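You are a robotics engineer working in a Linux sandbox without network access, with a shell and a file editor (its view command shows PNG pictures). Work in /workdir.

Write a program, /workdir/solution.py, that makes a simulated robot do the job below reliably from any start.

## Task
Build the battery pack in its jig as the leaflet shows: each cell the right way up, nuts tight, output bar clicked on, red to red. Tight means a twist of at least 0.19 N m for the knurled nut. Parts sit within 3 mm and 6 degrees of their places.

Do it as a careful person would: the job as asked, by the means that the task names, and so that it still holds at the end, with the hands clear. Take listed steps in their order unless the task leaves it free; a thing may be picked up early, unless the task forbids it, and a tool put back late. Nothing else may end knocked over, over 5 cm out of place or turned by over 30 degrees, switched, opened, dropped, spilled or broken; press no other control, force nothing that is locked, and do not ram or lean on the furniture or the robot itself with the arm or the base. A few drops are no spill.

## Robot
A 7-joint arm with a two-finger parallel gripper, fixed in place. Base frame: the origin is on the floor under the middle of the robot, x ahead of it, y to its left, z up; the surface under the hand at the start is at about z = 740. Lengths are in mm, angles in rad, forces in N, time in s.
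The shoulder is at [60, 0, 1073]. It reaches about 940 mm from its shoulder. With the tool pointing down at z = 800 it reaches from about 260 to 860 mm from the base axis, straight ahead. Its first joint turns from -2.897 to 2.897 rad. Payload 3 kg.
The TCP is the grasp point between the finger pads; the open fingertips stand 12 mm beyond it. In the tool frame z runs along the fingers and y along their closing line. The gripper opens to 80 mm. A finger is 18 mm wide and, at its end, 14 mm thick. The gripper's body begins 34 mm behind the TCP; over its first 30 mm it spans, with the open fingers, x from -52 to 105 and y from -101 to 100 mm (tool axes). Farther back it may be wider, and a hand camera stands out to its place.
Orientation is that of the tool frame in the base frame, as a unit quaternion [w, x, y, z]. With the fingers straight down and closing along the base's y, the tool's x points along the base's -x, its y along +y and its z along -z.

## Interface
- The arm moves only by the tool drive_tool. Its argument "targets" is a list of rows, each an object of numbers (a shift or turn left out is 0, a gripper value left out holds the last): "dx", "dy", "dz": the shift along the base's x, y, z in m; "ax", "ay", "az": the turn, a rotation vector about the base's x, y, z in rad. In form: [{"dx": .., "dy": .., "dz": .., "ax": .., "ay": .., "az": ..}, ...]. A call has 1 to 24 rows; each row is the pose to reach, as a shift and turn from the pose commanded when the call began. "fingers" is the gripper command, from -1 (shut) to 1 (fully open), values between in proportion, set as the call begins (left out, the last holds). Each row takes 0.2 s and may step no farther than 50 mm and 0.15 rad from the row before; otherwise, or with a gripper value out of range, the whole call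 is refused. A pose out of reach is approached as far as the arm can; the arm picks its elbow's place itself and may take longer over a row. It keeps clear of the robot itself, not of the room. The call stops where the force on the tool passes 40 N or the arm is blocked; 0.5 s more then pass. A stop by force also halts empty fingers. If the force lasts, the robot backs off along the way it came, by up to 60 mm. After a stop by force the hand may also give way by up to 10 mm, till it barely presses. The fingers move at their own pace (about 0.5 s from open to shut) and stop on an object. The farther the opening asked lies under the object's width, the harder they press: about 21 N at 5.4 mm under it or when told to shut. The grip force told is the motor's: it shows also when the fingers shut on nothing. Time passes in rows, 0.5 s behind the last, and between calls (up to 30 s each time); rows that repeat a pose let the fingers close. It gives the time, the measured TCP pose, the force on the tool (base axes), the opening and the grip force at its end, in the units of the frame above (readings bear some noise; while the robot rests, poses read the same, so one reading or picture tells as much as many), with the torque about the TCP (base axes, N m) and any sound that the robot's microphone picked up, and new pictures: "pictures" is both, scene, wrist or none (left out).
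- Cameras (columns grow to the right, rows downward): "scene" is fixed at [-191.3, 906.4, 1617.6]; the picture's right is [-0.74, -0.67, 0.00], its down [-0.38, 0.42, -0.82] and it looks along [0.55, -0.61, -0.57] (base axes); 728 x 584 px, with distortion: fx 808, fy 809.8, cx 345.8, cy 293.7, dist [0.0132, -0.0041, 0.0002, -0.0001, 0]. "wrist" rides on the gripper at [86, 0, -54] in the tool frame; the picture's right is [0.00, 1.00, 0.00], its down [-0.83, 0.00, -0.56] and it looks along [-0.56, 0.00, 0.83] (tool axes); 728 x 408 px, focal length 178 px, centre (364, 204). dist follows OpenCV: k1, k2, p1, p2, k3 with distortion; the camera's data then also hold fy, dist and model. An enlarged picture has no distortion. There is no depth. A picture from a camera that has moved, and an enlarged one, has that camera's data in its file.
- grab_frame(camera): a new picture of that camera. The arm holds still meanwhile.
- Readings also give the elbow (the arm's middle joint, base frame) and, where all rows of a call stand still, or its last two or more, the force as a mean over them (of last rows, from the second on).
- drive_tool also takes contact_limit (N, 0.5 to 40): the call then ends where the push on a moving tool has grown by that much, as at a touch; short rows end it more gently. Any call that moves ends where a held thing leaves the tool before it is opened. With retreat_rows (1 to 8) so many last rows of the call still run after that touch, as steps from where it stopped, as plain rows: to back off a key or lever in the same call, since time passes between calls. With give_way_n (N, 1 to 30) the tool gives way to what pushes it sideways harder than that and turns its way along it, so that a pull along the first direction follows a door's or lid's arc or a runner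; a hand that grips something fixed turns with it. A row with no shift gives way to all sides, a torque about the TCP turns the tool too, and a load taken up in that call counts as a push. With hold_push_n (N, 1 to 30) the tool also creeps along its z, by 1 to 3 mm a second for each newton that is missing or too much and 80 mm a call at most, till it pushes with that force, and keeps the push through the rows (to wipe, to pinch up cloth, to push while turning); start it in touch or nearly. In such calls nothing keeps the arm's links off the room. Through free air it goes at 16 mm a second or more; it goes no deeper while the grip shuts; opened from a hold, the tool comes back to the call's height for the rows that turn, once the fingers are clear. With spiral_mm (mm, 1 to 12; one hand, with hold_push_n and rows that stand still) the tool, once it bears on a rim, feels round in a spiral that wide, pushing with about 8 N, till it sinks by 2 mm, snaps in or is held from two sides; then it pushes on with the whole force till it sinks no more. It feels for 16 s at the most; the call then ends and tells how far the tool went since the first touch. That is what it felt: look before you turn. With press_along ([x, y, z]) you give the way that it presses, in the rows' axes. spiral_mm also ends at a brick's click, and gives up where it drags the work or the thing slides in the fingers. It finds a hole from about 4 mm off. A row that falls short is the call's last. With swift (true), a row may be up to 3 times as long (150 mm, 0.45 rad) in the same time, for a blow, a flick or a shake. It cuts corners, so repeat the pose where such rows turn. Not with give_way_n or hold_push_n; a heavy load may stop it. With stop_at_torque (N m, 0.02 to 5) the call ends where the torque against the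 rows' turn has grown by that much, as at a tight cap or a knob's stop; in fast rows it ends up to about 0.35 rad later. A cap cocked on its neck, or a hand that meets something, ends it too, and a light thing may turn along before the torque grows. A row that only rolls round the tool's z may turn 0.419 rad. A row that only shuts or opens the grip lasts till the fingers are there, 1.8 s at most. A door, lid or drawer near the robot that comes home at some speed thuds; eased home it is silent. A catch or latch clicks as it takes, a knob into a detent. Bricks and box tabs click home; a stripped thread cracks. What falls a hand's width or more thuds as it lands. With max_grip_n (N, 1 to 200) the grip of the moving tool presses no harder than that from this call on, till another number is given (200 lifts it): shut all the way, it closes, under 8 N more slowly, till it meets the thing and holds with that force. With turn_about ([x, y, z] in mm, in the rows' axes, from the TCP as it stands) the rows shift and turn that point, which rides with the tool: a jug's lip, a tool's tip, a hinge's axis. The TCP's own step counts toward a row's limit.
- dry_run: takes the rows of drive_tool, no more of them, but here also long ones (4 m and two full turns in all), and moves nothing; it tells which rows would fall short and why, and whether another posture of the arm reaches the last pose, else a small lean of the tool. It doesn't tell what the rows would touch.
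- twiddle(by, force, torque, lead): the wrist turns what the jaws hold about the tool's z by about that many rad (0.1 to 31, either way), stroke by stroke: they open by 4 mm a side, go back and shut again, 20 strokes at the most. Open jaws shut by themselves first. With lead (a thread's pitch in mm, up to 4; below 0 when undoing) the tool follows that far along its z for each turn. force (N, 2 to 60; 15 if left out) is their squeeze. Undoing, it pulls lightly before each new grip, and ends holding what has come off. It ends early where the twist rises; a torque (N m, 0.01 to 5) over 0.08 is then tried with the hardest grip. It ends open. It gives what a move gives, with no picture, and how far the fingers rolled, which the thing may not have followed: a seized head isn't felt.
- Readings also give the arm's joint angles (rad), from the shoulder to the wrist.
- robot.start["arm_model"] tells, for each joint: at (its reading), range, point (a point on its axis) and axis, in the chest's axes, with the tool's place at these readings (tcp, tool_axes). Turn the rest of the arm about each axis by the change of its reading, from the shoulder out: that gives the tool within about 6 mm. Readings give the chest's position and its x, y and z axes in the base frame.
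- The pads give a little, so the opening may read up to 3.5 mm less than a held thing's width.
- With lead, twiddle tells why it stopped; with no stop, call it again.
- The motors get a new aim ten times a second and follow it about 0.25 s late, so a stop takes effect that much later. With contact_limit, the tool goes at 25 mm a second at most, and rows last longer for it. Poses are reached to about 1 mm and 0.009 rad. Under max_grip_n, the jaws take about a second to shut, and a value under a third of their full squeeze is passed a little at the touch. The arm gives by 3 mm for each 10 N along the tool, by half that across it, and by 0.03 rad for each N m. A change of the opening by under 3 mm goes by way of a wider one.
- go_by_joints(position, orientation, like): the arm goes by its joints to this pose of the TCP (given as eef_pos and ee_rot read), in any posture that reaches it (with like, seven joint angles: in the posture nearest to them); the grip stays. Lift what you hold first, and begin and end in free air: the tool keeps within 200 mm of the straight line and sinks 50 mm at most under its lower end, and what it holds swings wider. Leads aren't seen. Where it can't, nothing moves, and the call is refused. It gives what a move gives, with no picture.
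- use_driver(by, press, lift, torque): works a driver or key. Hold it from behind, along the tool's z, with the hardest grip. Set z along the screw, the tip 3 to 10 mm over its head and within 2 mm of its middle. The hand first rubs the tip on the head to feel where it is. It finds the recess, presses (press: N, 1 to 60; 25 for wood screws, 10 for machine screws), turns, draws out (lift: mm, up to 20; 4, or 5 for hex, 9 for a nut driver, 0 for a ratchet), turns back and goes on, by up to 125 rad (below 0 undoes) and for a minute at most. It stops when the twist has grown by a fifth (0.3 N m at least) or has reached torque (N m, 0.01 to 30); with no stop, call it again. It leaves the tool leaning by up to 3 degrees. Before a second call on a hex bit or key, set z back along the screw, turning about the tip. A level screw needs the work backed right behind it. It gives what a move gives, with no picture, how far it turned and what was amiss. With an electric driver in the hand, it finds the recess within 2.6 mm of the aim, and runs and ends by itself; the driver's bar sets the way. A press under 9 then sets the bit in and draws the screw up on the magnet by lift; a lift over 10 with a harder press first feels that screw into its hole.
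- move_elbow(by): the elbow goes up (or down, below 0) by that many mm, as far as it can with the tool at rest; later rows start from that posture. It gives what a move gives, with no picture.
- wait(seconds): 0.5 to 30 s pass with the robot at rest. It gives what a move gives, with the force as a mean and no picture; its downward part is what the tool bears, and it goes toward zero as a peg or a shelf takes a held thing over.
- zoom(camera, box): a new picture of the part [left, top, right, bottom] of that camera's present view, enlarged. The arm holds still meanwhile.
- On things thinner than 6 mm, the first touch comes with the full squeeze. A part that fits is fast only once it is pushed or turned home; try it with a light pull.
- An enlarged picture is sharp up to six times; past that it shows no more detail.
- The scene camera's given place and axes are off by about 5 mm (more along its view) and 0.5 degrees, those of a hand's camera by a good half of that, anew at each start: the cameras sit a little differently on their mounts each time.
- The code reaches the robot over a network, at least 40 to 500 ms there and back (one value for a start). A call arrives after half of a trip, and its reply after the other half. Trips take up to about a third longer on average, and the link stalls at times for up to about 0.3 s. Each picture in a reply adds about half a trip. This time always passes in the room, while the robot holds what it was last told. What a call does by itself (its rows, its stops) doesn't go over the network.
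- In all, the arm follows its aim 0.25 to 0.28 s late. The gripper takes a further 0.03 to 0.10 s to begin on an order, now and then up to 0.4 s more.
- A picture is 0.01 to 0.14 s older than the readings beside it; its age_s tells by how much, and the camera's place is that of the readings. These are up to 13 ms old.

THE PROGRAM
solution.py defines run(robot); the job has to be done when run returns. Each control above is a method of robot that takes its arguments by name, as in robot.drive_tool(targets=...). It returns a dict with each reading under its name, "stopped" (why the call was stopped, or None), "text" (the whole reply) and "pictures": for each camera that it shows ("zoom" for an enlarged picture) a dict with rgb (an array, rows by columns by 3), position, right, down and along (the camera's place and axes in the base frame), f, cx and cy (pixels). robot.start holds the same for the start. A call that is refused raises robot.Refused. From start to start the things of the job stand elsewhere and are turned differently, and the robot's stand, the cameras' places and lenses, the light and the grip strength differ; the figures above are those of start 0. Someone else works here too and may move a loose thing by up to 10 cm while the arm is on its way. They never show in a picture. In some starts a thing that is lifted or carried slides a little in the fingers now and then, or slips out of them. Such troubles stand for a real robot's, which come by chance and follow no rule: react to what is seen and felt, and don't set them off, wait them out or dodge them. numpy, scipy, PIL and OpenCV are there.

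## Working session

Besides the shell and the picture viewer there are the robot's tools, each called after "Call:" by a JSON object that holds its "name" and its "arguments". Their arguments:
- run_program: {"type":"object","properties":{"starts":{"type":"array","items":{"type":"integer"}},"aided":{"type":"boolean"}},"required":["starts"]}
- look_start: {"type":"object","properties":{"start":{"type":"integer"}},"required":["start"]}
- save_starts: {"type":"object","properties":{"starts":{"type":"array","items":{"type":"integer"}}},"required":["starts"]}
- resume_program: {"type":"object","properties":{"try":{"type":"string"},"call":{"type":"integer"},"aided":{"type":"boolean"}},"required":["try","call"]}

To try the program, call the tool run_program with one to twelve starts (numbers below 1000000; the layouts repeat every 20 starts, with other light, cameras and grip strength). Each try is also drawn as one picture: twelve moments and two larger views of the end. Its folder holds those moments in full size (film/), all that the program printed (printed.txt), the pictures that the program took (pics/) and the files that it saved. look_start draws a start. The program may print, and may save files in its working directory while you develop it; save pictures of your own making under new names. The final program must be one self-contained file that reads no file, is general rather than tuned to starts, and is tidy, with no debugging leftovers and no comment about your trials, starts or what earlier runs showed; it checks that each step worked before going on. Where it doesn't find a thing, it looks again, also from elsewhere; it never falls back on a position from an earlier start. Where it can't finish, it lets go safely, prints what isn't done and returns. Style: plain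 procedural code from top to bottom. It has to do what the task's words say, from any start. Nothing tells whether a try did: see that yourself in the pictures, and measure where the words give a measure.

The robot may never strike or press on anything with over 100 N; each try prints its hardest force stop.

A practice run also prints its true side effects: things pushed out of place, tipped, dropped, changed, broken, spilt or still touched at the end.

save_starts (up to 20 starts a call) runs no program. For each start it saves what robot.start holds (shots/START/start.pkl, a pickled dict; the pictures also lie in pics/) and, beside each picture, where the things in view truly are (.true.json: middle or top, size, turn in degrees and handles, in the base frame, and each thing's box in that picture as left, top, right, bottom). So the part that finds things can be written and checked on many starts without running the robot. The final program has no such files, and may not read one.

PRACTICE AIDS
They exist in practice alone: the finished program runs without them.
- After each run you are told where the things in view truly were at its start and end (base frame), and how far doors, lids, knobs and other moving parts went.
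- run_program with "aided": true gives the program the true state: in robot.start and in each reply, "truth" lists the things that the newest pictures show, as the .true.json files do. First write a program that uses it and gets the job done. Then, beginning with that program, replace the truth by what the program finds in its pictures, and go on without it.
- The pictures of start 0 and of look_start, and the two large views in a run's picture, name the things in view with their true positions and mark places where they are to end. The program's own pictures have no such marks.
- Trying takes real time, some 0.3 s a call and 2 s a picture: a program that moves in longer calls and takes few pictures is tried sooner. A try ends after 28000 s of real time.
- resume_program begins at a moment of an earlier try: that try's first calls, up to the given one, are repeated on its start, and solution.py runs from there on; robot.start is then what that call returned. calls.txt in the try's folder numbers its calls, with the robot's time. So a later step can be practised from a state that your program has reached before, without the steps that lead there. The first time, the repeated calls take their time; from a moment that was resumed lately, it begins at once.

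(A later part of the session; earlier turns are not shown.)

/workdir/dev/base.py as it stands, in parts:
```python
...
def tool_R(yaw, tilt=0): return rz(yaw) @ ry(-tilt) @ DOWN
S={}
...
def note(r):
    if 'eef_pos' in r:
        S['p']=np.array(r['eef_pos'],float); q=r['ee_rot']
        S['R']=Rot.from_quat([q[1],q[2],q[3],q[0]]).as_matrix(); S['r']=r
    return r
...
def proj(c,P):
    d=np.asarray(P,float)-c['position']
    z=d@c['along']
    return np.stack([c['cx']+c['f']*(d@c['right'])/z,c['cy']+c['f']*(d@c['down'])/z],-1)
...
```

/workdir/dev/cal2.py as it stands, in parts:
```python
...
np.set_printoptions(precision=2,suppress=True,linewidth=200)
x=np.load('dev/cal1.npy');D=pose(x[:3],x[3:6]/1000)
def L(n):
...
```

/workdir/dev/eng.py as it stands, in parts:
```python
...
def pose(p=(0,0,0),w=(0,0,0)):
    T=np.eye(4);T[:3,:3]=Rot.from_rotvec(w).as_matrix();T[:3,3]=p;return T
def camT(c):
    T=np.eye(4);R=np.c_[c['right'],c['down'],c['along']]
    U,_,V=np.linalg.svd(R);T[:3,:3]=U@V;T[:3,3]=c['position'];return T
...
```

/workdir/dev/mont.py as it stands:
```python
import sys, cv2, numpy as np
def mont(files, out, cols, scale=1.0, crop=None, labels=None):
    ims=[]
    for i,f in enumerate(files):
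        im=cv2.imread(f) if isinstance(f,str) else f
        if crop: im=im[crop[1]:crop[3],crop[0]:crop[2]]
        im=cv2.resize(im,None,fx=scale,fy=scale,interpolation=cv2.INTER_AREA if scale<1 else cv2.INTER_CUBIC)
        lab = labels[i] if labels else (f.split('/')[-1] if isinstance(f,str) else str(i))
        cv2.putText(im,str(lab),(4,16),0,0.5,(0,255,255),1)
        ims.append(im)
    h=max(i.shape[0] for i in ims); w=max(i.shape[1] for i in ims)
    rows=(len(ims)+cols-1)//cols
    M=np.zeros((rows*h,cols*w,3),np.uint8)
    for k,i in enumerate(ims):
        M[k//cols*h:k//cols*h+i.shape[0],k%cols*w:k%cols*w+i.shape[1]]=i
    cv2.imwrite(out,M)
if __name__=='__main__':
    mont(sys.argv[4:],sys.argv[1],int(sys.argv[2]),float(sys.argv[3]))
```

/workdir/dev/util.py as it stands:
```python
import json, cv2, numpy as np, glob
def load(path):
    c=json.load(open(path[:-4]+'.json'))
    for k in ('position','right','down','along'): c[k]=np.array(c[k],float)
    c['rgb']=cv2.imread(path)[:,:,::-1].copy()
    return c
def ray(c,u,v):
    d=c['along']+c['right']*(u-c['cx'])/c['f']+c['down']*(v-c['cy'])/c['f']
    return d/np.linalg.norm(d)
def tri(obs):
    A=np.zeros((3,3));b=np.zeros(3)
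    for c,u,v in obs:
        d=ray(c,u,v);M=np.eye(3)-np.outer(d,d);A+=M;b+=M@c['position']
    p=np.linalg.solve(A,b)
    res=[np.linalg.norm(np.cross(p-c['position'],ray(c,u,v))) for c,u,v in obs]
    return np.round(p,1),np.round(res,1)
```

Call:
{"name": "run_program", "arguments": {"starts": [0]}}

```text
start 0: the program ran to its end; ended at 77 s after 66 calls; force stops 0; side effects: none; picture: runs/005_start0/film.png
truly, at the start (base frame, mm): lithium cell middle [608.0, 538.0, 775.0], turned 73.0 degrees; lithium cell middle [549.0, 345.0, 780.0], turned -89.0 degrees; lithium cell middle [492.0, 392.0, 780.0], turned -89.0 degrees; lithium cell middle [547.0, 439.0, 780.0], turned -89.0 degrees; lithium cell middle [493.0, 298.0, 780.0], turned -89.0 degrees; lithium cell middle [548.0, 392.0, 780.0], turned -89.0 degrees; lithium cell middle [493.0, 345.0, 780.0], turned -89.0 degrees; lithium cell middle [549.0, 298.0, 780.0], turned -89.0 degrees; upper holder middle [734.0, 342.0, 749.0], turned -79.0 degrees; red bus bar middle [465.0, -223.0, 753.0], turned -58.0 degrees; blue bus bar middle [460.0, -35.0, 753.0], turned -131.0 degrees; black bus bar middle [592.0, -176.0, 759.0], turned -81.0 degrees; pack lid middle [727.0, -155.0, 756.0], turned -81.0 degrees; knurled nut middle [666.0, -215.0, 753.0], turned -81.0 degrees; knurled nut middle [629.0, -308.0, 751.0], turned 20.0 degrees; output bar middle [650.0, -114.0, 760.0], turned -81.0 degrees
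truly, at the end (base frame, mm): lithium cell middle [608.0, 538.0, 775.0], turned 73.0 degrees; lithium cell middle [549.0, 345.0, 780.0], turned -89.0 degrees; lithium cell middle [492.0, 392.0, 780.0], turned -89.0 degrees; lithium cell middle [547.0, 439.0, 780.0], turned -89.0 degrees; lithium cell middle [493.0, 298.0, 780.0], turned -89.0 degrees; lithium cell middle [548.0, 392.0, 780.0], turned -89.0 degrees; lithium cell middle [493.0, 345.0, 780.0], turned -89.0 degrees; lithium cell middle [549.0, 298.0, 780.0], turned -89.0 degrees; upper holder middle [734.0, 342.0, 749.0], turned -79.0 degrees; red bus bar middle [465.0, -223.0, 753.0], turned -58.0 degrees; blue bus bar middle [460.0, -35.0, 753.0], turned -131.0 degrees; black bus bar middle [592.0, -176.0, 759.0], turned -81.0 degrees; pack lid middle [727.0, -155.0, 756.0], turned -81.0 degrees; knurled nut middle [666.0, -215.0, 753.0], turned -81.0 degrees; knurled nut middle [629.0, -308.0, 751.0], turned 20.0 degrees; output bar middle [650.0, -114.0, 760.0], turned -81.0 degrees
 -0.4  0.7] [0. 0. 0.] 
[0.  0.4 0. ] n1 h1 t 32.8 err [ 0.2 -0.2  0.7] [0. 0. 0.] 
[0.  0.4 0. ] n1 h1 t 33.9 err [0.1 0.9 0.8] [0. 0. 0.] 
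[ 0.  -0.4  0. ] n1 h1 t 35.0 err [-0.5  0.7  0.8] [0. 0. 0.] 
[ 0.  -0.4  0. ] n1 h1 t 36.0 err [-0.1  0.3  0.7] [0. 0. 0.] 
[ 0.  -0.4  0. ] n1 h1 t 37.1 err [-0.1  0.8  0.8] [0. 0. 0.] 
[ 0.  -0.4  0. ] n1 h1 t 38.2 err [ 0.2  1.  -0.3] [0. 0. 0.] 
[ 0.  -0.4  0. ] n1 h1 t 39.4 err [-0.1 -0.2 -0.1] [0. 0. 0.] 
[0.  0.  0.4] n1 h1 t 40.5 err [-0.1 -0.2 -0.5] [0. 0. 0.] 
[0.  0.  0.4] n1 h1 t 41.6 err [ 0.7 -0.7  0. ] [0. 0. 0.] 
[0.  0.  0.4] n1 h1 t 42.6 err [ 0.6 -0.7 -0.4] [0. 0. 0.] 
[0.  0.  0.4] n1 h1 t 43.7 err [ 0.7 -0.7 -0.8] [0. 0. 0.] 
[0.  0.  0.4] n1 h1 t 44.8 err [ 0.7  0.8 -0.1] [0. 0. 0.] 
[ 0.   0.  -0.4] n1 h1 t 45.9 err [ 0.7  0.9 -0.8] [0. 0. 0.] 
[ 0.   0.  -0.4] n1 h1 t 47.1 err [ 0.3  0.7 -0.4] [0. 0. 0.] 
[ 0.   0.  -0.4] n1 h1 t 48.2 err [ 0.3  0.9 -1.2] [0. 0. 0.] 
[ 0.   0.  -0.4] n1 h1 t 49.2 err [ 0.3  0.9 -0.8] [0. 0. 0.] 
[ 0.   0.  -0.4] n1 h1 t 50.3 err [ 0.3  0.9 -0.4] [0. 0. 0.] 
[0 0 0] n11 h2 t 53.6 err [0.5 0.1 0.1] [-3.  0. -3.] 
[ 0  0 -4] n2 h0 t 54.7 err [-0.1  1.   0.6] [-3.  0. -3.] 
[ 0  0 -4] n2 h0 t 55.7 err [-0.1  0.8 -0.1] [-3.  0. -3.] 
[ 0  0 -4] n2 h0 t 56.8 err [-0.1  0.7  0.2] [-3.  0. -3.] 
[ 0  0 -4] n2 h0 t 57.9 err [0.  0.9 0.2] [-3.  0. -3.] 
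[ 0  0 -4] n2 h0 t 59.0 err [-0.5 -0.4  1. ] [-3.  0. -3.] 
[ 0  0 -4] n2 h0 t 60.1 err [0.  0.6 0. ] [-3.  0. -3.] 
[ 0  0 -4] n2 h0 t 61.2 err [ 1.  -0.4 -0.8] [-3.  0. -3.] 
[ 0  0 -4] n2 h0 t 62.3 err [ 0.7  0.7 -1.1] [-3.  0. -3.] 
[ 0  0 32] n2 h0 t 63.3 err [-0.2 -0.2  2.2] [-3.  0. -3.] 
[  0   0 -10] n2 h0 t 64.5 err [-0.2 -0.6  1.5] [-3.  0. -3.] 
[  0   0 -10] n2 h0 t 65.5 err [-0.8 -0.4  1.5] [-3.  0. -3.] 
[  0   0 -10] n2 h0 t 66.6 err [ 1.  -0.4  0.9] [-3.  0. -3.] 
[0 0 0] n1 h0 t 67.5 err [1.5 0.5 1. ] [-3.  0.  1.] 
[0 0 0] n1 h0 t 68.4 err [ 0.8 -0.6  0. ] [-3.  0.  5.] 
[0 0 0] n1 h0 t 69.2 err [ 0.8 -0.5  0.1] [-3.  0. -1.] 
[0 0 0] n1 h0 t 70.2 err [ 0.8 -0.5  0.1] [-3.  0.  6.] 
[0 0 0] n1 h0 t 71.0 err [0.1 0.6 0.9] [-3.  0.  0.] 
[0 0 0] n1 h0 t 71.9 err [0.1 0.5 0.9] [-3.  0.  4.] 
[0 0 0] n1 h0 t 72.8 err [0.2 0.2 0.9] [ 4. -0.  3.] 
[0 0 0] n1 h0 t 73.6 err [0.2 0.3 0.9] [ 0. -0.  3.] 
[0 0 0] n1 h0 t 74.5 err [0.1 0.3 0.9] [-4. -0.  3.] 
[0 0 0] n1 h0 t 75.3 err [0.1 0.1 0.8] [5. 0. 3.] 
[0 0 0] n1 h0 t 76.2 err [0.9 0.7 1.2] [1. 0. 4.] 
[0 0 0] n1 h0 t 77.1 err [0.1 1.4 0. ] [-3.  0.  4.]
```

```bash
cd /workdir; cat runs/005_start0/printed.txt
```

```text
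[ 140   70 -100] n5 h0 t 1.6 err [-2.  -0.8 -1.6] [-2.  4.  0.] 
wait t 3.3 err [-1.8 -1.5 -1.2] [0. 0. 0.] 
wait t 5.0 err [-1.9 -1.5 -1.2] [0. 0. 0.] 
[0 0 0] n1 h0 t 5.8 err [-1.8 -1.5 -1.2] [0. 0. 0.] 
[0 0 0] n1 h5 t 7.7 err [-1.8 -1.5 -1.2] [0. 0. 0.] 
[40  0  0] n2 h3 t 9.4 err [-0.9 -0.6 -0.8] [0. 0. 0.] 
[-40   0   0] n2 h3 t 11.1 err [ 0.6 -1.  -0.4] [0. 0. 0.] 
[ 0 40  0] n2 h3 t 12.8 err [-1.1 -2.2 -1.6] [0. 0. 0.] 
[  0 -40   0] n2 h3 t 14.4 err [-0.3 -0.2  1. ] [0. 0. 0.] 
[  0   0 -40] n2 h3 t 16.1 err [ 0.4 -1.7  0. ] [0. 0. 0.] 
[ 0  0 40] n2 h3 t 17.8 err [ 0.1 -0.1  0. ] [0. 0. 0.] 
[0.4 0.  0. ] n1 h1 t 18.9 err [-0.3 -0.1 -0.1] [0. 0. 0.] 
[0.4 0.  0. ] n1 h1 t 19.9 err [ 0.5 -0.3 -0.3] [0. 0. 0.] 
[0.4 0.  0. ] n1 h1 t 21.0 err [ 0.1 -0.3 -0.3] [0. 0. 0.] 
[0.4 0.  0. ] n1 h1 t 22.1 err [-0.3 -0.2 -0.3] [0. 0. 0.] 
[0.4 0.  0. ] n1 h1 t 23.1 err [0.7 0.4 0.1] [0. 0. 0.] 
[-0.4  0.   0. ] n1 h1 t 24.2 err [0.7 0.7 0. ] [0. 0. 0.] 
[-0.4  0.   0. ] n1 h1 t 25.3 err [ 1.1  0.7 -0.1] [0. 0. 0.] 
[-0.4  0.   0. ] n1 h1 t 26.4 err [ 0.4 -0.1 -0.1] [0. 0. 0.] 
[-0.4  0.   0. ] n1 h1 t 27.4 err [0.3 0.7 1. ] [0. 0. 0.] 
[-0.4  0.   0. ] n1 h1 t 28.5 err [0.1 0.  0.9] [0. 0. 0.] 
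[0.  0.4 0. ] n1 h1 t 29.6 err [0.6 0.4 0.6] [0. 0. 0.] 
[0.  0.4 0. ] n1 h1 t 30.7 err [ 0.6 -0.   0.7] [0. 0. 0.] 
[0.  0.4 0. ] n1 h1 t 31.8 err [ 0.6 -0.4  0.7] [0. 0. 0.] 
[0.  0.4 0. ] n1 h1 t 32.8 err [ 0.2 -0.2  0.7] [0. 0. 0.] 
[0.  0.4 0. ] n1 h1 t 33.9 err [0.1 0.9 0.8] [0. 0. 0.] 
[ 0.  -0.4  0. ] n1 h1 t 35.0 err [-0.5  0.7  0.8] [0. 0. 0.] 
[ 0.  -0.4  0. ] n1 h1 t 36.0 err [-0.1  0.3  0.7] [0. 0. 0.] 
[ 0.  -0.4  0. ] n1 h1 t 37.1 err [-0.1  0.8  0.8] [0. 0. 0.] 
[ 0.  -0.4  0. ] n1 h1 t 38.2 err [ 0.2  1.  -0.3] [0. 0. 0.] 
[ 0.  -0.4  0. ] n1 h1 t 39.4 err [-0.1 -0.2 -0.1] [0. 0. 0.] 
[0.  0.  0.4] n1 h1 t 40.5 err [-0.1 -0.2 -0.5] [0. 0. 0.] 
[0.  0.  0.4] n1 h1 t 41.6 err [ 0.7 -0.7  0. ] [0. 0. 0.] 
[0.  0.  0.4] n1 h1 t 42.6 err [ 0.6 -0.7 -0.4] [0. 0. 0.] 
[0.  0.  0.4] n1 h1 t 43.7 err [ 0.7 -0.7 -0.8] [0. 0. 0.] 
[0.  0.  0.4] n1 h1 t 44.8 err [ 0.7  0.8 -0.1] [0. 0. 0.] 
[ 0.   0.  -0.4] n1 h1 t 45.9 err [ 0.7  0.9 -0.8] [0. 0. 0.] 
[ 0.   0.  -0.4] n1 h1 t 47.1 err [ 0.3  0.7 -0.4] [0. 0. 0.] 
[ 0.   0.  -0.4] n1 h1 t 48.2 err [ 0.3  0.9 -1.2] [0. 0. 0.] 
[ 0.   0.  -0.4] n1 h1 t 49.2 err [ 0.3  0.9 -0.8] [0. 0. 0.] 
[ 0.   0.  -0.4] n1 h1 t 50.3 err [ 0.3  0.9 -0.4] [0. 0. 0.] 
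[0 0 0] n11 h2 t 53.6 err [0.5 0.1 0.1] [-3.  0. -3.] 
[ 0  0 -4] n2 h0 t 54.7 err [-0.1  1.   0.6] [-3.  0. -3.] 
[ 0  0 -4] n2 h0 t 55.7 err [-0.1  0.8 -0.1] [-3.  0. -3.] 
[ 0  0 -4] n2 h0 t 56.8 err [-0.1  0.7  0.2] [-3.  0. -3.] 
[ 0  0 -4] n2 h0 t 57.9 err [0.  0.9 0.2] [-3.  0. -3.] 
[ 0  0 -4] n2 h0 t 59.0 err [-0.5 -0.4  1. ] [-3.  0. -3.] 
[ 0  0 -4] n2 h0 t 60.1 err [0.  0.6 0. ] [-3.  0. -3.] 
[ 0  0 -4] n2 h0 t 61.2 err [ 1.  -0.4 -0.8] [-3.  0. -3.] 
[ 0  0 -4] n2 h0 t 62.3 err [ 0.7  0.7 -1.1] [-3.  0. -3.] 
[ 0  0 32] n2 h0 t 63.3 err [-0.2 -0.2  2.2] [-3.  0. -3.] 
[  0   0 -10] n2 h0 t 64.5 err [-0.2 -0.6  1.5] [-3.  0. -3.] 
[  0   0 -10] n2 h0 t 65.5 err [-0.8 -0.4  1.5] [-3.  0. -3.] 
[  0   0 -10] n2 h0 t 66.6 err [ 1.  -0.4  0.9] [-3.  0. -3.] 
[0 0 0] n1 h0 t 67.5 err [1.5 0.5 1. ] [-3.  0.  1.] 
[0 0 0] n1 h0 t 68.4 err [ 0.8 -0.6  0. ] [-3.  0.  5.] 
[0 0 0] n1 h0 t 69.2 err [ 0.8 -0.5  0.1] [-3.  0. -1.] 
[0 0 0] n1 h0 t 70.2 err [ 0.8 -0.5  0.1] [-3.  0.  6.] 
[0 0 0] n1 h0 t 71.0 err [0.1 0.6 0.9] [-3.  0.  0.] 
[0 0 0] n1 h0 t 71.9 err [0.1 0.5 0.9] [-3.  0.  4.] 
[0 0 0] n1 h0 t 72.8 err [0.2 0.2 0.9] [ 4. -0.  3.] 
[0 0 0] n1 h0 t 73.6 err [0.2 0.3 0.9] [ 0. -0.  3.] 
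[0 0 0] n1 h0 t 74.5 err [0.1 0.3 0.9] [-4. -0.  3.] 
[0 0 0] n1 h0 t 75.3 err [0.1 0.1 0.8] [5. 0. 3.] 
[0 0 0] n1 h0 t 76.2 err [0.9 0.7 1.2] [1. 0. 4.] 
[0 0 0] n1 h0 t 77.1 err [0.1 1.4 0. ] [-3.  0.  4.] 
```

```bash
cd /workdir; cat >> dev/base.py <<'EOF'
def sync(): S['c']=S['p'].copy(); S['cR']=S['R'].copy()
def rep(s,r):
    extra=[l for l in r['text'].split('\n') if not l.startswith(('chest','elbow','clock','eef_pos','ee_rot','wrist_force','ft_torque','finger_gap','grasp_force','joint'))]
    print(s,'t',r['clock'],'p',S['p'],'err',np.round(S['p']-S['c'],1),np.round(1000*Rot.from_matrix(S['R']@S['cR'].T).as_rotvec()),'F',r['wrist_force'],'T',r['ft_torque'],'gap',r['finger_gap'],r['grasp_force'],'|'.join(extra))
def go(robot,p=None,R=None,d=None,step=40,hold=0,tag='',**kw):
    R=S['cR'] if R is None else R
    p=S['c']+(0 if d is None else np.array(d,float)) if p is None else np.array(p,float)
    d=p-S['c']; w=Rot.from_matrix(R@S['cR'].T).as_rotvec()
    n=int(max(1,np.ceil(np.linalg.norm(d)/step),np.ceil(np.linalg.norm(w)/0.14)))
    t=[dict(zip(('dx','dy','dz','ax','ay','az'),map(float,np.r_[d/1000,w]*min(1,(i+1)/n)))) for i in range(n+hold)]
    S['c']=p; S['cR']=R
    r=note(robot.drive_tool(targets=t,**kw)); rep(tag,r)
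    if r['stopped'] or 'hold_push_n' in kw or 'give_way_n' in kw: sync()
    return r
def op(mm): return mm/40-1
def wz(robot,box=(243,170,485,306)): return robot.zoom(camera='wrist',box=list(box))
def sz(robot,P,rad=60):
    c=S['scene'];u,v=proj(c,P);hh=max(49,rad*c['f']/((np.array(P)-c['position'])@c['along']));hw=hh*728/584
    return robot.zoom(camera='scene',box=[int(u-hw),int(v-hh),int(u+hw),int(v+hh)])
def begin(robot):
    note(robot.start); sync(); S['scene']=robot.start.get('pictures',{}).get('scene') or robot.grab_frame(camera='scene')['pictures']['scene']
EOF
cat dev/base.py > solution.py; cat >> solution.py <<'EOF'
def run(robot):
    begin(robot)
    R=tool_R(np.pi/2)
    cells=[(608,538,810),(549,345,815),(493,298,815),(548,392,815),(492,392,815),(547,439,815),(493,345,815),(549,298,815)]
    holes=[(40.5,21),(40.5,-21),(-13.5,21),(-13.5,-21),(13.5,21),(13.5,-21),(-40.5,21),(-40.5,-21)]
    for k,(c,h) in enumerate(zip(cells,holes)):
        c=np.array(c,float)
        go(robot,[c[0],c[1],900],R,fingers=op(40))
        go(robot,c+[0,0,20],hold=1)
        if k==0: sz(robot,S['p']); wz(robot)
        go(robot,c+[0,0,-5],contact_limit=5,tag='down')
        go(robot,fingers=-1,tag='shut')
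        go(robot,[c[0],c[1],925],tag='lift')
        if k in (0,4): sz(robot,S['p']-[0,0,20]); wz(robot)
        H=np.array([620.2+h[1],120.2+h[0],0])
        go(robot,H+[0,0,925])
        go(robot,H+[0,0,840],hold=2,tag='above')
        go(robot,H+[0,0,805],contact_limit=6,step=3,tag='insert')
        if k in (0,7): sz(robot,S['p']-[0,0,20]); wz(robot)
        go(robot,fingers=op(28),tag='open')
        go(robot,H+[0,0,900])
    go(robot,[600,120,930],tool_R(0)); wz(robot,(243,120,485,256));sz(robot,[620,120,800])
EOF
```

```text
(no output)
```

Call:
{"name": "run_program", "arguments": {"starts": [0]}}

```text
start 0: the program ran to its end; ended at 137 s after 93 calls; force stops 0; side effects: none; picture: runs/006_start0/film.png
truly, at the start (base frame, mm): lithium cell middle [608.0, 538.0, 775.0], turned 73.0 degrees; lithium cell middle [549.0, 345.0, 780.0], turned -89.0 degrees; lithium cell middle [492.0, 392.0, 780.0], turned -89.0 degrees; lithium cell middle [547.0, 439.0, 780.0], turned -89.0 degrees; lithium cell middle [493.0, 298.0, 780.0], turned -89.0 degrees; lithium cell middle [548.0, 392.0, 780.0], turned -89.0 degrees; lithium cell middle [493.0, 345.0, 780.0], turned -89.0 degrees; lithium cell middle [549.0, 298.0, 780.0], turned -89.0 degrees; upper holder middle [734.0, 342.0, 749.0], turned -79.0 degrees; red bus bar middle [465.0, -223.0, 753.0], turned -58.0 degrees; blue bus bar middle [460.0, -35.0, 753.0], turned -131.0 degrees; black bus bar middle [592.0, -176.0, 759.0], turned -81.0 degrees; pack lid middle [727.0, -155.0, 756.0], turned -81.0 degrees; knurled nut middle [666.0, -215.0, 753.0], turned -81.0 degrees; knurled nut middle [629.0, -308.0, 751.0], turned 20.0 degrees; output bar middle [650.0, -114.0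, 760.0], turned -81.0 degrees
truly, at the end (base frame, mm): lithium cell middle [641.0, 163.0, 786.0], turned 74.0 degrees; lithium cell middle [599.0, 161.0, 785.0], turned -89.0 degrees; lithium cell middle [642.0, 139.0, 799.0], turned -90.0 degrees; lithium cell middle [600.0, 134.0, 785.0], turned -88.0 degrees; lithium cell middle [641.0, 107.0, 785.0], turned -89.0 degrees; lithium cell middle [599.0, 107.0, 785.0], turned -89.0 degrees; lithium cell middle [641.0, 80.0, 785.0], turned -85.0 degrees; lithium cell middle [600.0, 80.0, 785.0], turned -79.0 degrees; upper holder middle [734.0, 342.0, 749.0], turned -79.0 degrees; red bus bar middle [465.0, -223.0, 753.0], turned -58.0 degrees; blue bus bar middle [460.0, -35.0, 753.0], turned -131.0 degrees; black bus bar middle [592.0, -176.0, 759.0], turned -81.0 degrees; pack lid middle [727.0, -155.0, 756.0], turned -81.0 degrees; knurled nut middle [666.0, -215.0, 753.0], turned -81.0 degrees; knurled nut middle [629.0, -308.0, 751.0], turned 20.0 degrees; output bar middle [650.0, -114.0, 760.0], turned -81.0 degrees
.1 925.8] err [ 1.1 -0.9  0.8] [0. 0. 0.] F [1.1, 0.2, -0.3] T [0.03, 0.01, 0.0] gap 20.6 21.0 
 t 112.7 p [641.1  79.2 925.1] err [-0.1 -0.5  0.1] [0. 0. 0.] F [-0.4, 0.2, -1.0] T [-0.02, -0.03, -0.02] gap 20.6 21.3 
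above t 114.3 p [641.5  78.9 839.1] err [ 0.3 -0.8 -0.9] [0. 0. 0.] F [0.2, 0.9, -1.1] T [0.01, 0.0, -0.01] gap 20.6 20.9 mean force: [0.27, 0.17, -0.84]
insert t 116.0 p [642.   79.8 832.2] err [ 0.8  0.1 27.2] [-3.  0.  0.] F [-0.6, 0.5, 0.7] T [0.01, 0.04, 0.0] gap 20.6 20.5 stopped in row 5: the force on the tool changed by as much as was asked; the commanded pose now lies on the row's line, as far along as the tool got
open t 117.1 p [641.4  80.7 832.3] err [-0.6  0.9  0.1] [0. 0. 0.] F [-1.3, -0.2, 0.0] T [0.0, 0.01, -0.02] gap 27.8 0.1 mean force: [0.02, -0.22, 0.21]
 t 118.2 p [638.8  79.1 899.7] err [-2.4 -0.6 -0.3] [0. 0. 0.] F [0.0, -0.5, 0.2] T [-0.01, 0.0, 0.0] gap 27.8 0.1 
 t 120.1 p [548.9 300.6 896.6] err [-0.1  2.6 -3.4] [-6.  0. -1.] F [0.3, -0.3, 0.4] T [0.01, 0.09, 0.0] gap 39.5 0.1 
 t 121.4 p [547.2 301.9 832.9] err [-1.8  3.9 -2.1] [-3.  0.  0.] F [-0.7, -0.7, -0.5] T [0.02, -0.03, 0.0] gap 39.5 0.1 
down t 123.0 p [548.  301.9 806.7] err [-1.   3.9 -3.3] [-3.  0.  0.] F [-0.2, -0.9, 0.5] T [0.0, 0.01, 0.0] gap 39.5 0.1 
shut t 124.2 p [548.  301.8 806.8] err [-1.   3.8 -3.2] [-3.  0.  0.] F [1.3, -0.5, 0.2] T [-0.02, -0.04, 0.02] gap 20.6 20.7 mean force: [0.31, 0.01, 0.25]
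lift t 125.5 p [551.2 302.  921. ] err [ 2.2  4.  -4. ] [-1.  1. -1.] F [-0.3, -0.3, -1.1] T [0.0, 0.02, 0.03] gap 20.6 21.0 
 t 127.4 p [598.6  80.9 921.2] err [-0.6  1.2 -3.8] [0. 0. 0.] F [0.1, -0.2, -0.1] T [0.0, -0.01, 0.02] gap 20.6 20.7 
above t 129.1 p [601.3  80.1 840.3] err [2.1 0.4 0.3] [-3.  0.  0.] F [-0.5, -1.0, -1.0] T [-0.01, 0.03, 0.02] gap 20.6 21.0 mean force: [0.28, -0.18, -0.55]
insert t 130.9 p [599.9  80.5 828.7] err [ 0.7  0.8 23.7] [-3.  0.  0.] F [-0.2, 0.1, 0.1] T [0.02, 0.0, -0.01] gap 20.6 21.4 stopped in row 6: the force on the tool changed by as much as was asked; the commanded pose now lies on the row's line, as far along as the tool got
open t 132.5 p [599.9  80.5 828.7] err [0. 0. 0.] [0. 0. 0.] F [0.2, 0.4, 0.9] T [-0.03, 0.01, 0.01] gap 27.7 0.1 mean force: [-0.22, -0.1, 0.18]
 t 133.5 p [597.7  78.6 901.2] err [-1.5 -1.1  1.2] [0. 0. 0.] F [-0.6, 0.9, -0.2] T [-0.02, 0.03, -0.02] gap 27.7 0.0 
 t 136.6 p [599.7 119.2 931. ] err [-0.3 -0.8  1. ] [-2. -4. -6.] F [0.0, 0.6, -0.2] T [-0.02, 0.0, 0.02] gap 27.7 0.1
```

```bash
cd /workdir; grep -E '^(down|shut|lift|above|insert|open)' runs/006_start0/printed.txt | cut -c1-260 | head -32; python3 dev/mont.py dev/m1.png 3 0.8 runs/006_start0/pics/*zoom.png
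```

```text
down t 6.7 p [606.9 539.3 805.6] err [-1.1  1.3  0.6] [ 1.  1. -1.] F [-0.1, 0.0, 0.7] T [0.0, 0.02, 0.02] gap 40.1 0.1 
shut t 7.7 p [606.8 539.2 805.1] err [-1.2  1.2  0.1] [ 0.  0. -1.] F [0.4, 0.4, -0.1] T [0.01, -0.02, 0.03] gap 20.4 20.8 mean force: [-0.19, 0.25, 0.45]
lift t 9.0 p [609.3 536.7 924.6] err [ 1.3 -1.3 -0.4] [ 0.  3. -1.] F [0.6, -0.6, -1.4] T [0.03, 0.0, 0.01] gap 20.4 21.3 
above t 13.9 p [640.2 160.8 839.6] err [-1.   0.1 -0.4] [ 1.  1. -1.] F [0.1, 0.2, -1.1] T [0.02, 0.01, 0.0] gap 20.4 20.9 mean force: [0.14, -0.2, -1.27]
insert t 16.9 p [641.5 160.3 815. ] err [ 0.3 -0.4 10. ] [ 0.  0. -1.] F [0.1, -0.2, 1.7] T [0.03, -0.02, -0.01] gap 20.4 20.6 stopped in row 11: the force on the tool changed by as much as was asked; the commanded pose now lies on the row's line, as far along
open t 18.4 p [641.5 160.3 815. ] err [0. 0. 0.] [0. 0. 0.] F [-0.2, 0.5, 0.1] T [-0.02, -0.04, 0.02] gap 28.5 0.0 mean force: [-0.17, -0.26, 0.13]
down t 24.5 p [548.4 345.1 809.8] err [-0.6  0.1 -0.2] [ 0.  0. -1.] F [-1.4, -0.6, 0.1] T [0.03, -0.03, 0.03] gap 40.5 0.1 
shut t 25.6 p [548.4 345.1 810. ] err [-0.6  0.1  0. ] [ 0.  0. -1.] F [0.4, 1.7, 0.9] T [0.03, -0.01, 0.01] gap 20.6 21.2 mean force: [-0.33, -0.03, 0.43]
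lift t 27.1 p [550.9 347.5 922.6] err [ 1.9  2.5 -2.4] [ 0.  0. -1.] F [0.0, 0.1, -0.9] T [-0.02, 0.01, -0.04] gap 20.6 21.4 
above t 30.4 p [600.1 160.4 840.3] err [ 0.9 -0.3  0.3] [ 0.  0. -1.] F [0.2, -0.3, -1.3] T [-0.01, 0.04, 0.0] gap 20.6 21.1 mean force: [-0.06, 0.16, -0.86]
insert t 33.3 p [599.2 161.2 815. ] err [ 0.   0.5 10. ] [ 0.  0. -1.] F [-1.0, -0.6, 0.9] T [0.0, 0.02, -0.01] gap 20.6 21.2 stopped in row 11: the force on the tool changed by as much as was asked; the commanded pose now lies on the row's line, as far along 
open t 34.3 p [599.2 161.2 815. ] err [0. 0. 0.] [0. 0. 0.] F [0.2, -0.3, 0.3] T [0.0, -0.04, 0.02] gap 27.4 0.1 mean force: [-0.4, -0.08, 0.08]
down t 40.4 p [492.6 297.7 811.8] err [-0.4 -0.3  1.8] [ 0.  0. -1.] F [-0.2, -1.2, 0.1] T [0.04, -0.03, 0.02] gap 39.7 0.0 
shut t 41.5 p [492.5 297.8 811.5] err [-0.5 -0.2  1.5] [0. 0. 3.] F [0.6, -0.5, 0.8] T [-0.04, 0.05, -0.01] gap 20.5 21.3 mean force: [0.22, -0.08, 0.12]
lift t 42.7 p [492.5 297.5 924. ] err [-0.5 -0.5 -1. ] [0. 3. 3.] F [-0.3, -1.0, 0.1] T [-0.01, -0.02, 0.01] gap 20.5 20.8 
above t 46.5 p [639.3 107.7 841.4] err [-1.9  1.   1.4] [0. 0. 3.] F [0.2, 0.0, -1.2] T [-0.01, -0.01, 0.0] gap 20.5 21.2 mean force: [0.25, 0.12, -1.16]
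insert t 49.3 p [641.  107.4 816.4] err [-0.2  0.7 11.4] [0. 0. 3.] F [-0.2, -0.6, 0.3] T [0.03, -0.04, -0.03] gap 20.5 20.9 stopped in row 11: the force on the tool changed by as much as was asked; the commanded pose now lies on the row's line, as far along a
open t 50.4 p [640.9 107.4 816.4] err [-0.1  0.   0. ] [0. 0. 0.] F [-0.5, 0.5, 0.1] T [-0.05, 0.02, 0.0] gap 27.6 0.0 mean force: [-0.13, -0.24, 0.29]
down t 58.4 p [547.8 390.  808.4] err [-0.2 -2.  -1.6] [0. 0. 3.] F [0.6, 0.2, 0.8] T [0.0, -0.02, 0.01] gap 39.9 0.1 
shut t 59.4 p [547.8 389.8 808.4] err [-0.2 -2.2 -1.6] [0. 0. 3.] F [-0.4, -0.8, 1.1] T [-0.02, 0.02, 0.01] gap 20.6 21.2 mean force: [-0.02, 0.07, 0.23]
lift t 60.7 p [546.3 391.4 923.7] err [-1.7 -0.6 -1.3] [0. 0. 3.] F [0.0, -0.4, -1.1] T [0.04, 0.0, 0.0] gap 20.6 21.3 
above t 64.8 p [601.8 108.7 837.2] err [ 2.6  2.  -2.8] [-3.  0. -3.] F [0.2, -0.2, -1.2] T [-0.01, -0.01, 0.02] gap 20.6 20.7 mean force: [0.09, 0.28, -0.66]
insert t 67.8 p [599.7 105.7 813.4] err [ 0.5 -1.   8.4] [-6.  0. -3.] F [-2.5, -0.6, 2.0] T [-0.03, 0.03, -0.02] gap 20.6 21.0 stopped in row 12: the force on the tool changed by as much as was asked; the commanded pose now lies on the row's line, as far alon
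open t 68.9 p [599.7 106.1 813.4] err [0.  0.4 0. ] [ 1.  1. -0.] F [-0.4, -0.4, 0.0] T [0.0, -0.03, 0.01] gap 27.6 0.0 mean force: [-0.31, -0.38, -0.1]
down t 75.4 p [491.2 394.4 812. ] err [-0.8  2.4  2. ] [ 7. -1.  3.] F [0.5, 0.3, -0.1] T [0.0, -0.02, -0.03] gap 39.8 0.1 
shut t 76.5 p [491.3 394.3 812.2] err [-0.7  2.3  2.2] [ 7. -1.  3.] F [-0.6, -0.3, -0.8] T [0.02, -0.01, 0.0] gap 20.7 21.3 mean force: [0.03, -0.05, 0.26]
lift t 77.8 p [491.6 393.1 924.8] err [-0.4  1.1 -0.2] [ 6. -0.  3.] F [0.3, 0.0, -1.3] T [-0.01, 0.04, 0.0] gap 20.7 21.2 
above t 82.3 p [641.2 133.1 840.4] err [ 0.  -0.6  0.4] [ 7. -1.  3.] F [-0.3, 0.0, -0.3] T [-0.02, 0.02, 0.01] gap 20.7 20.7 mean force: [0.42, 0.2, -1.37]
insert t 83.9 p [641.3 134.5 833.5] err [ 0.1  0.8 28.5] [ 7. -1.  3.] F [-0.1, -0.8, 0.2] T [-0.01, 0.04, -0.02] gap 20.7 21.0 stopped in row 5: the force on the tool changed by as much as was asked; the commanded pose now lies on the row's line, as far along
open t 85.0 p [641.4 134.4 833.5] err [ 0.1 -0.1  0. ] [0. 0. 0.] F [-0.8, 0.4, 0.3] T [-0.02, 0.0, 0.0] gap 27.7 0.1 mean force: [0.08, 0.04, -0.36]
down t 91.3 p [550.2 438.2 809.7] err [ 3.2 -0.8 -0.3] [ 3. -0.  0.] F [0.2, -0.6, 0.2] T [0.01, 0.02, 0.0] gap 39.5 0.0 
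shut t 92.4 p [550.1 438.  809.7] err [ 3.1 -1.  -0.3] [1. 1. 0.] F [-1.3, -0.6, 0.9] T [0.01, 0.04, -0.01] gap 20.6 21.1 mean force: [-0.29, -0.19, 0.05]
```

View /workdir/dev/m1.png

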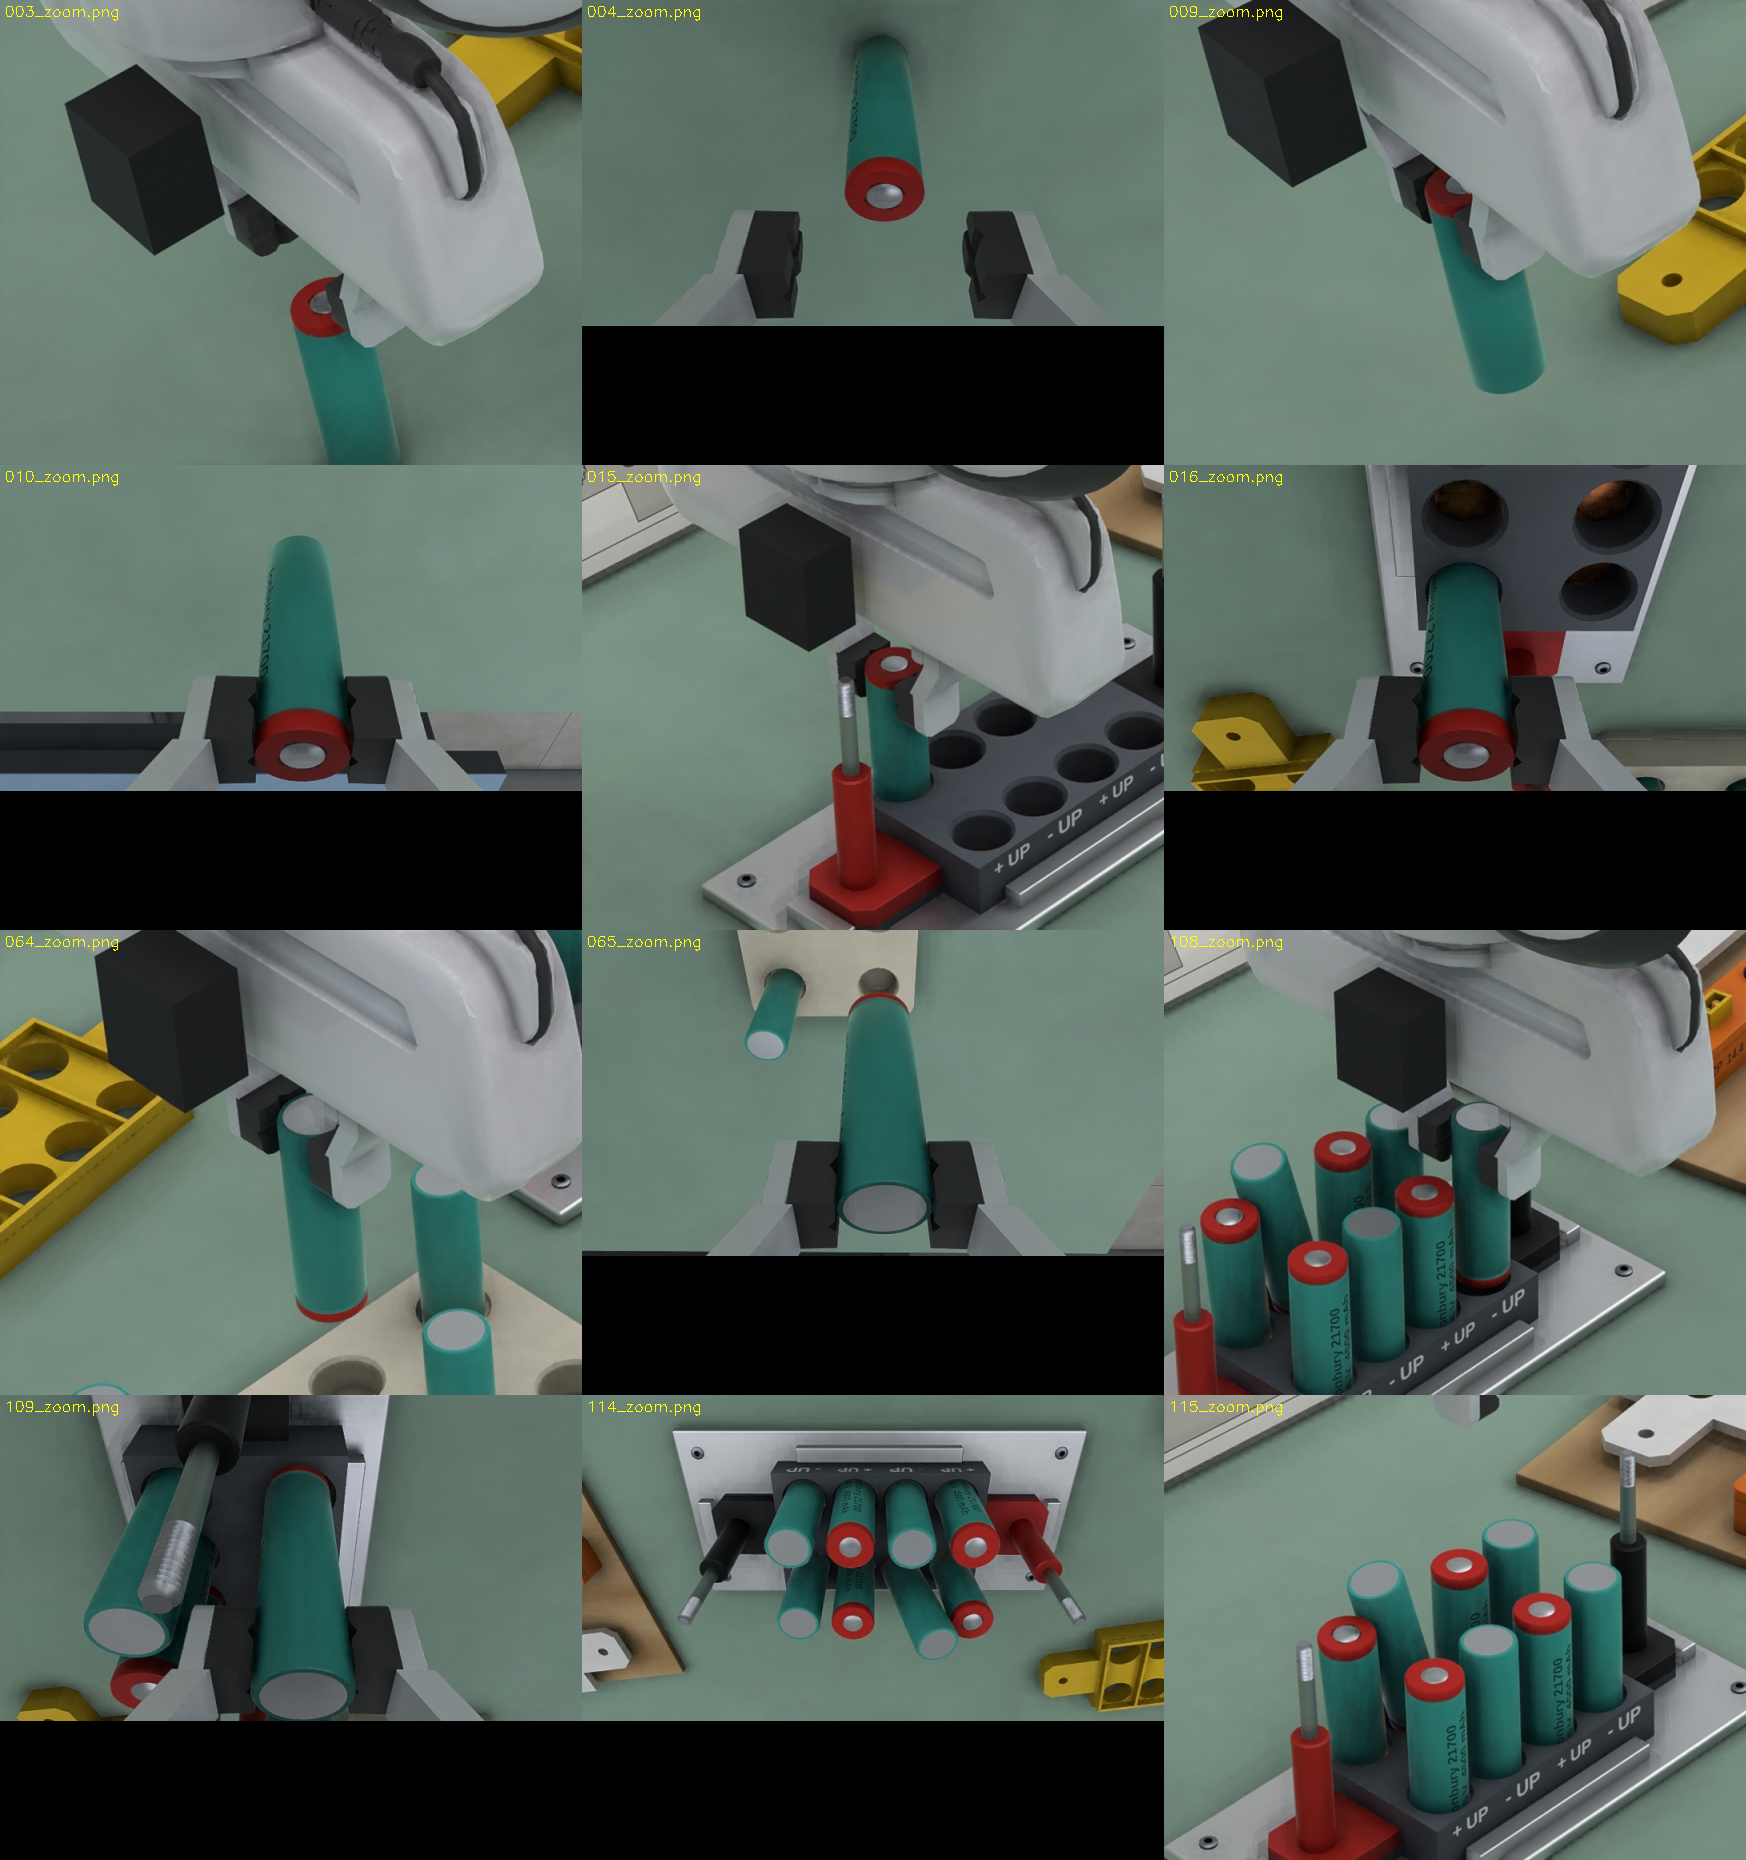

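```bash
cd /workdir; cat > dev/geo.py <<'EOF'
import sys; sys.path.insert(0,'dev')
from util import *; from eng import *
import pickle
np.set_printoptions(precision=1,suppress=True,linewidth=200)
x=np.load('dev/cal1.npy');D=pose(x[:3],x[3:6]/1000)
M=[];
for i in range(20):
    s=pickle.load(open(f'shots/{i}/start.pkl','rb'));w=s['pictures']['wrist']
    T=np.eye(4);T[:3,:3]=np.diag([-1,1,-1]);T[:3,3]=s['eef_pos']
    M.append(np.linalg.inv(T)@camT(w))
print(np.round(np.mean(M,0),4).tolist(),np.std(M,0)*100)
MOUNT=np.mean(M,0)@D
# finger side view: rectify wrist picture on plane x=9.5 of the tool
for name,f in (('a','runs/006_start0/pics/004_zoom.png'),('b','runs/003_start0/pics/003_wrist.png')):
    c=load(f)
    ys,zs=np.meshgrid(np.arange(-110,110,0.2),np.arange(-50,20,0.2))
    P=np.c_[np.full(ys.size,9.0),ys.ravel(),zs.ravel()]
    uv=pix(c,app(np.linalg.inv(MOUNT),P)).astype(np.float32)
    im=cv2.remap(c['rgb'][:,:,::-1],uv[:,0].reshape(ys.shape),uv[:,1].reshape(ys.shape),cv2.INTER_LINEAR)
    im=cv2.convertScaleAbs(im,alpha=1.6)
    for y in range(-100,101,10): cv2.line(im,(int((y+110)*5),0),(int((y+110)*5),350),(0,255,255),1); cv2.putText(im,str(y),(int((y+110)*5),345),0,0.4,(0,0,255))
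    for z in range(-40,20,10): cv2.line(im,(0,int((z+50)*5)),(1100,int((z+50)*5)),(0,255,255),1); cv2.putText(im,str(z),(0,int((z+50)*5)),0,0.4,(0,0,255))
    cv2.imwrite(f'dev/fin_{name}.png',im)
from mont import mont
mont(['dev/fin_a.png','dev/fin_b.png'],'dev/m1.png',1)
# top views
ims=[]
for i in range(20):
    s=pickle.load(open(f'shots/{i}/start.pkl','rb'));c=s['pictures']['scene']
    Y,X=np.meshgrid(np.arange(750,-550,-2.5),np.arange(1100,250,-2.5))
    P=np.c_[X.ravel(),Y.ravel(),np.full(X.size,740)]
    uv=pix(c,app(np.linalg.inv(camT(c)),P)).astype(np.float32)
    im=cv2.remap(c['rgb'][:,:,::-1],uv[:,0].reshape(X.shape),uv[:,1].reshape(X.shape),cv2.INTER_LINEAR)
    for xx in range(300,1100,100): cv2.putText(im,'-'+str(xx),(0,int((1100-xx)/2.5)+4),0,0.35,(0,0,255))
    cv2.circle(im,(300,416),int(798/2.5),(255,0,0),1)
    ims.append(im)
mont(ims,'dev/m2.png',4,0.95)
EOF
python3 dev/geo.py
```

```text
[[0.0001, -0.827, -0.5623, 86.295], [1.0, -0.0001, 0.0002, -0.105], [-0.0002, -0.5623, 0.827, -54.235], [0.0, 0.0, 0.0, 1.0]] [[ 0.1  0.   0.1 40.4]
 [ 0.   0.1  0.1 49.9]
 [ 0.1  0.1  0.  14.9]
 [ 0.   0.   0.   0. ]]
```

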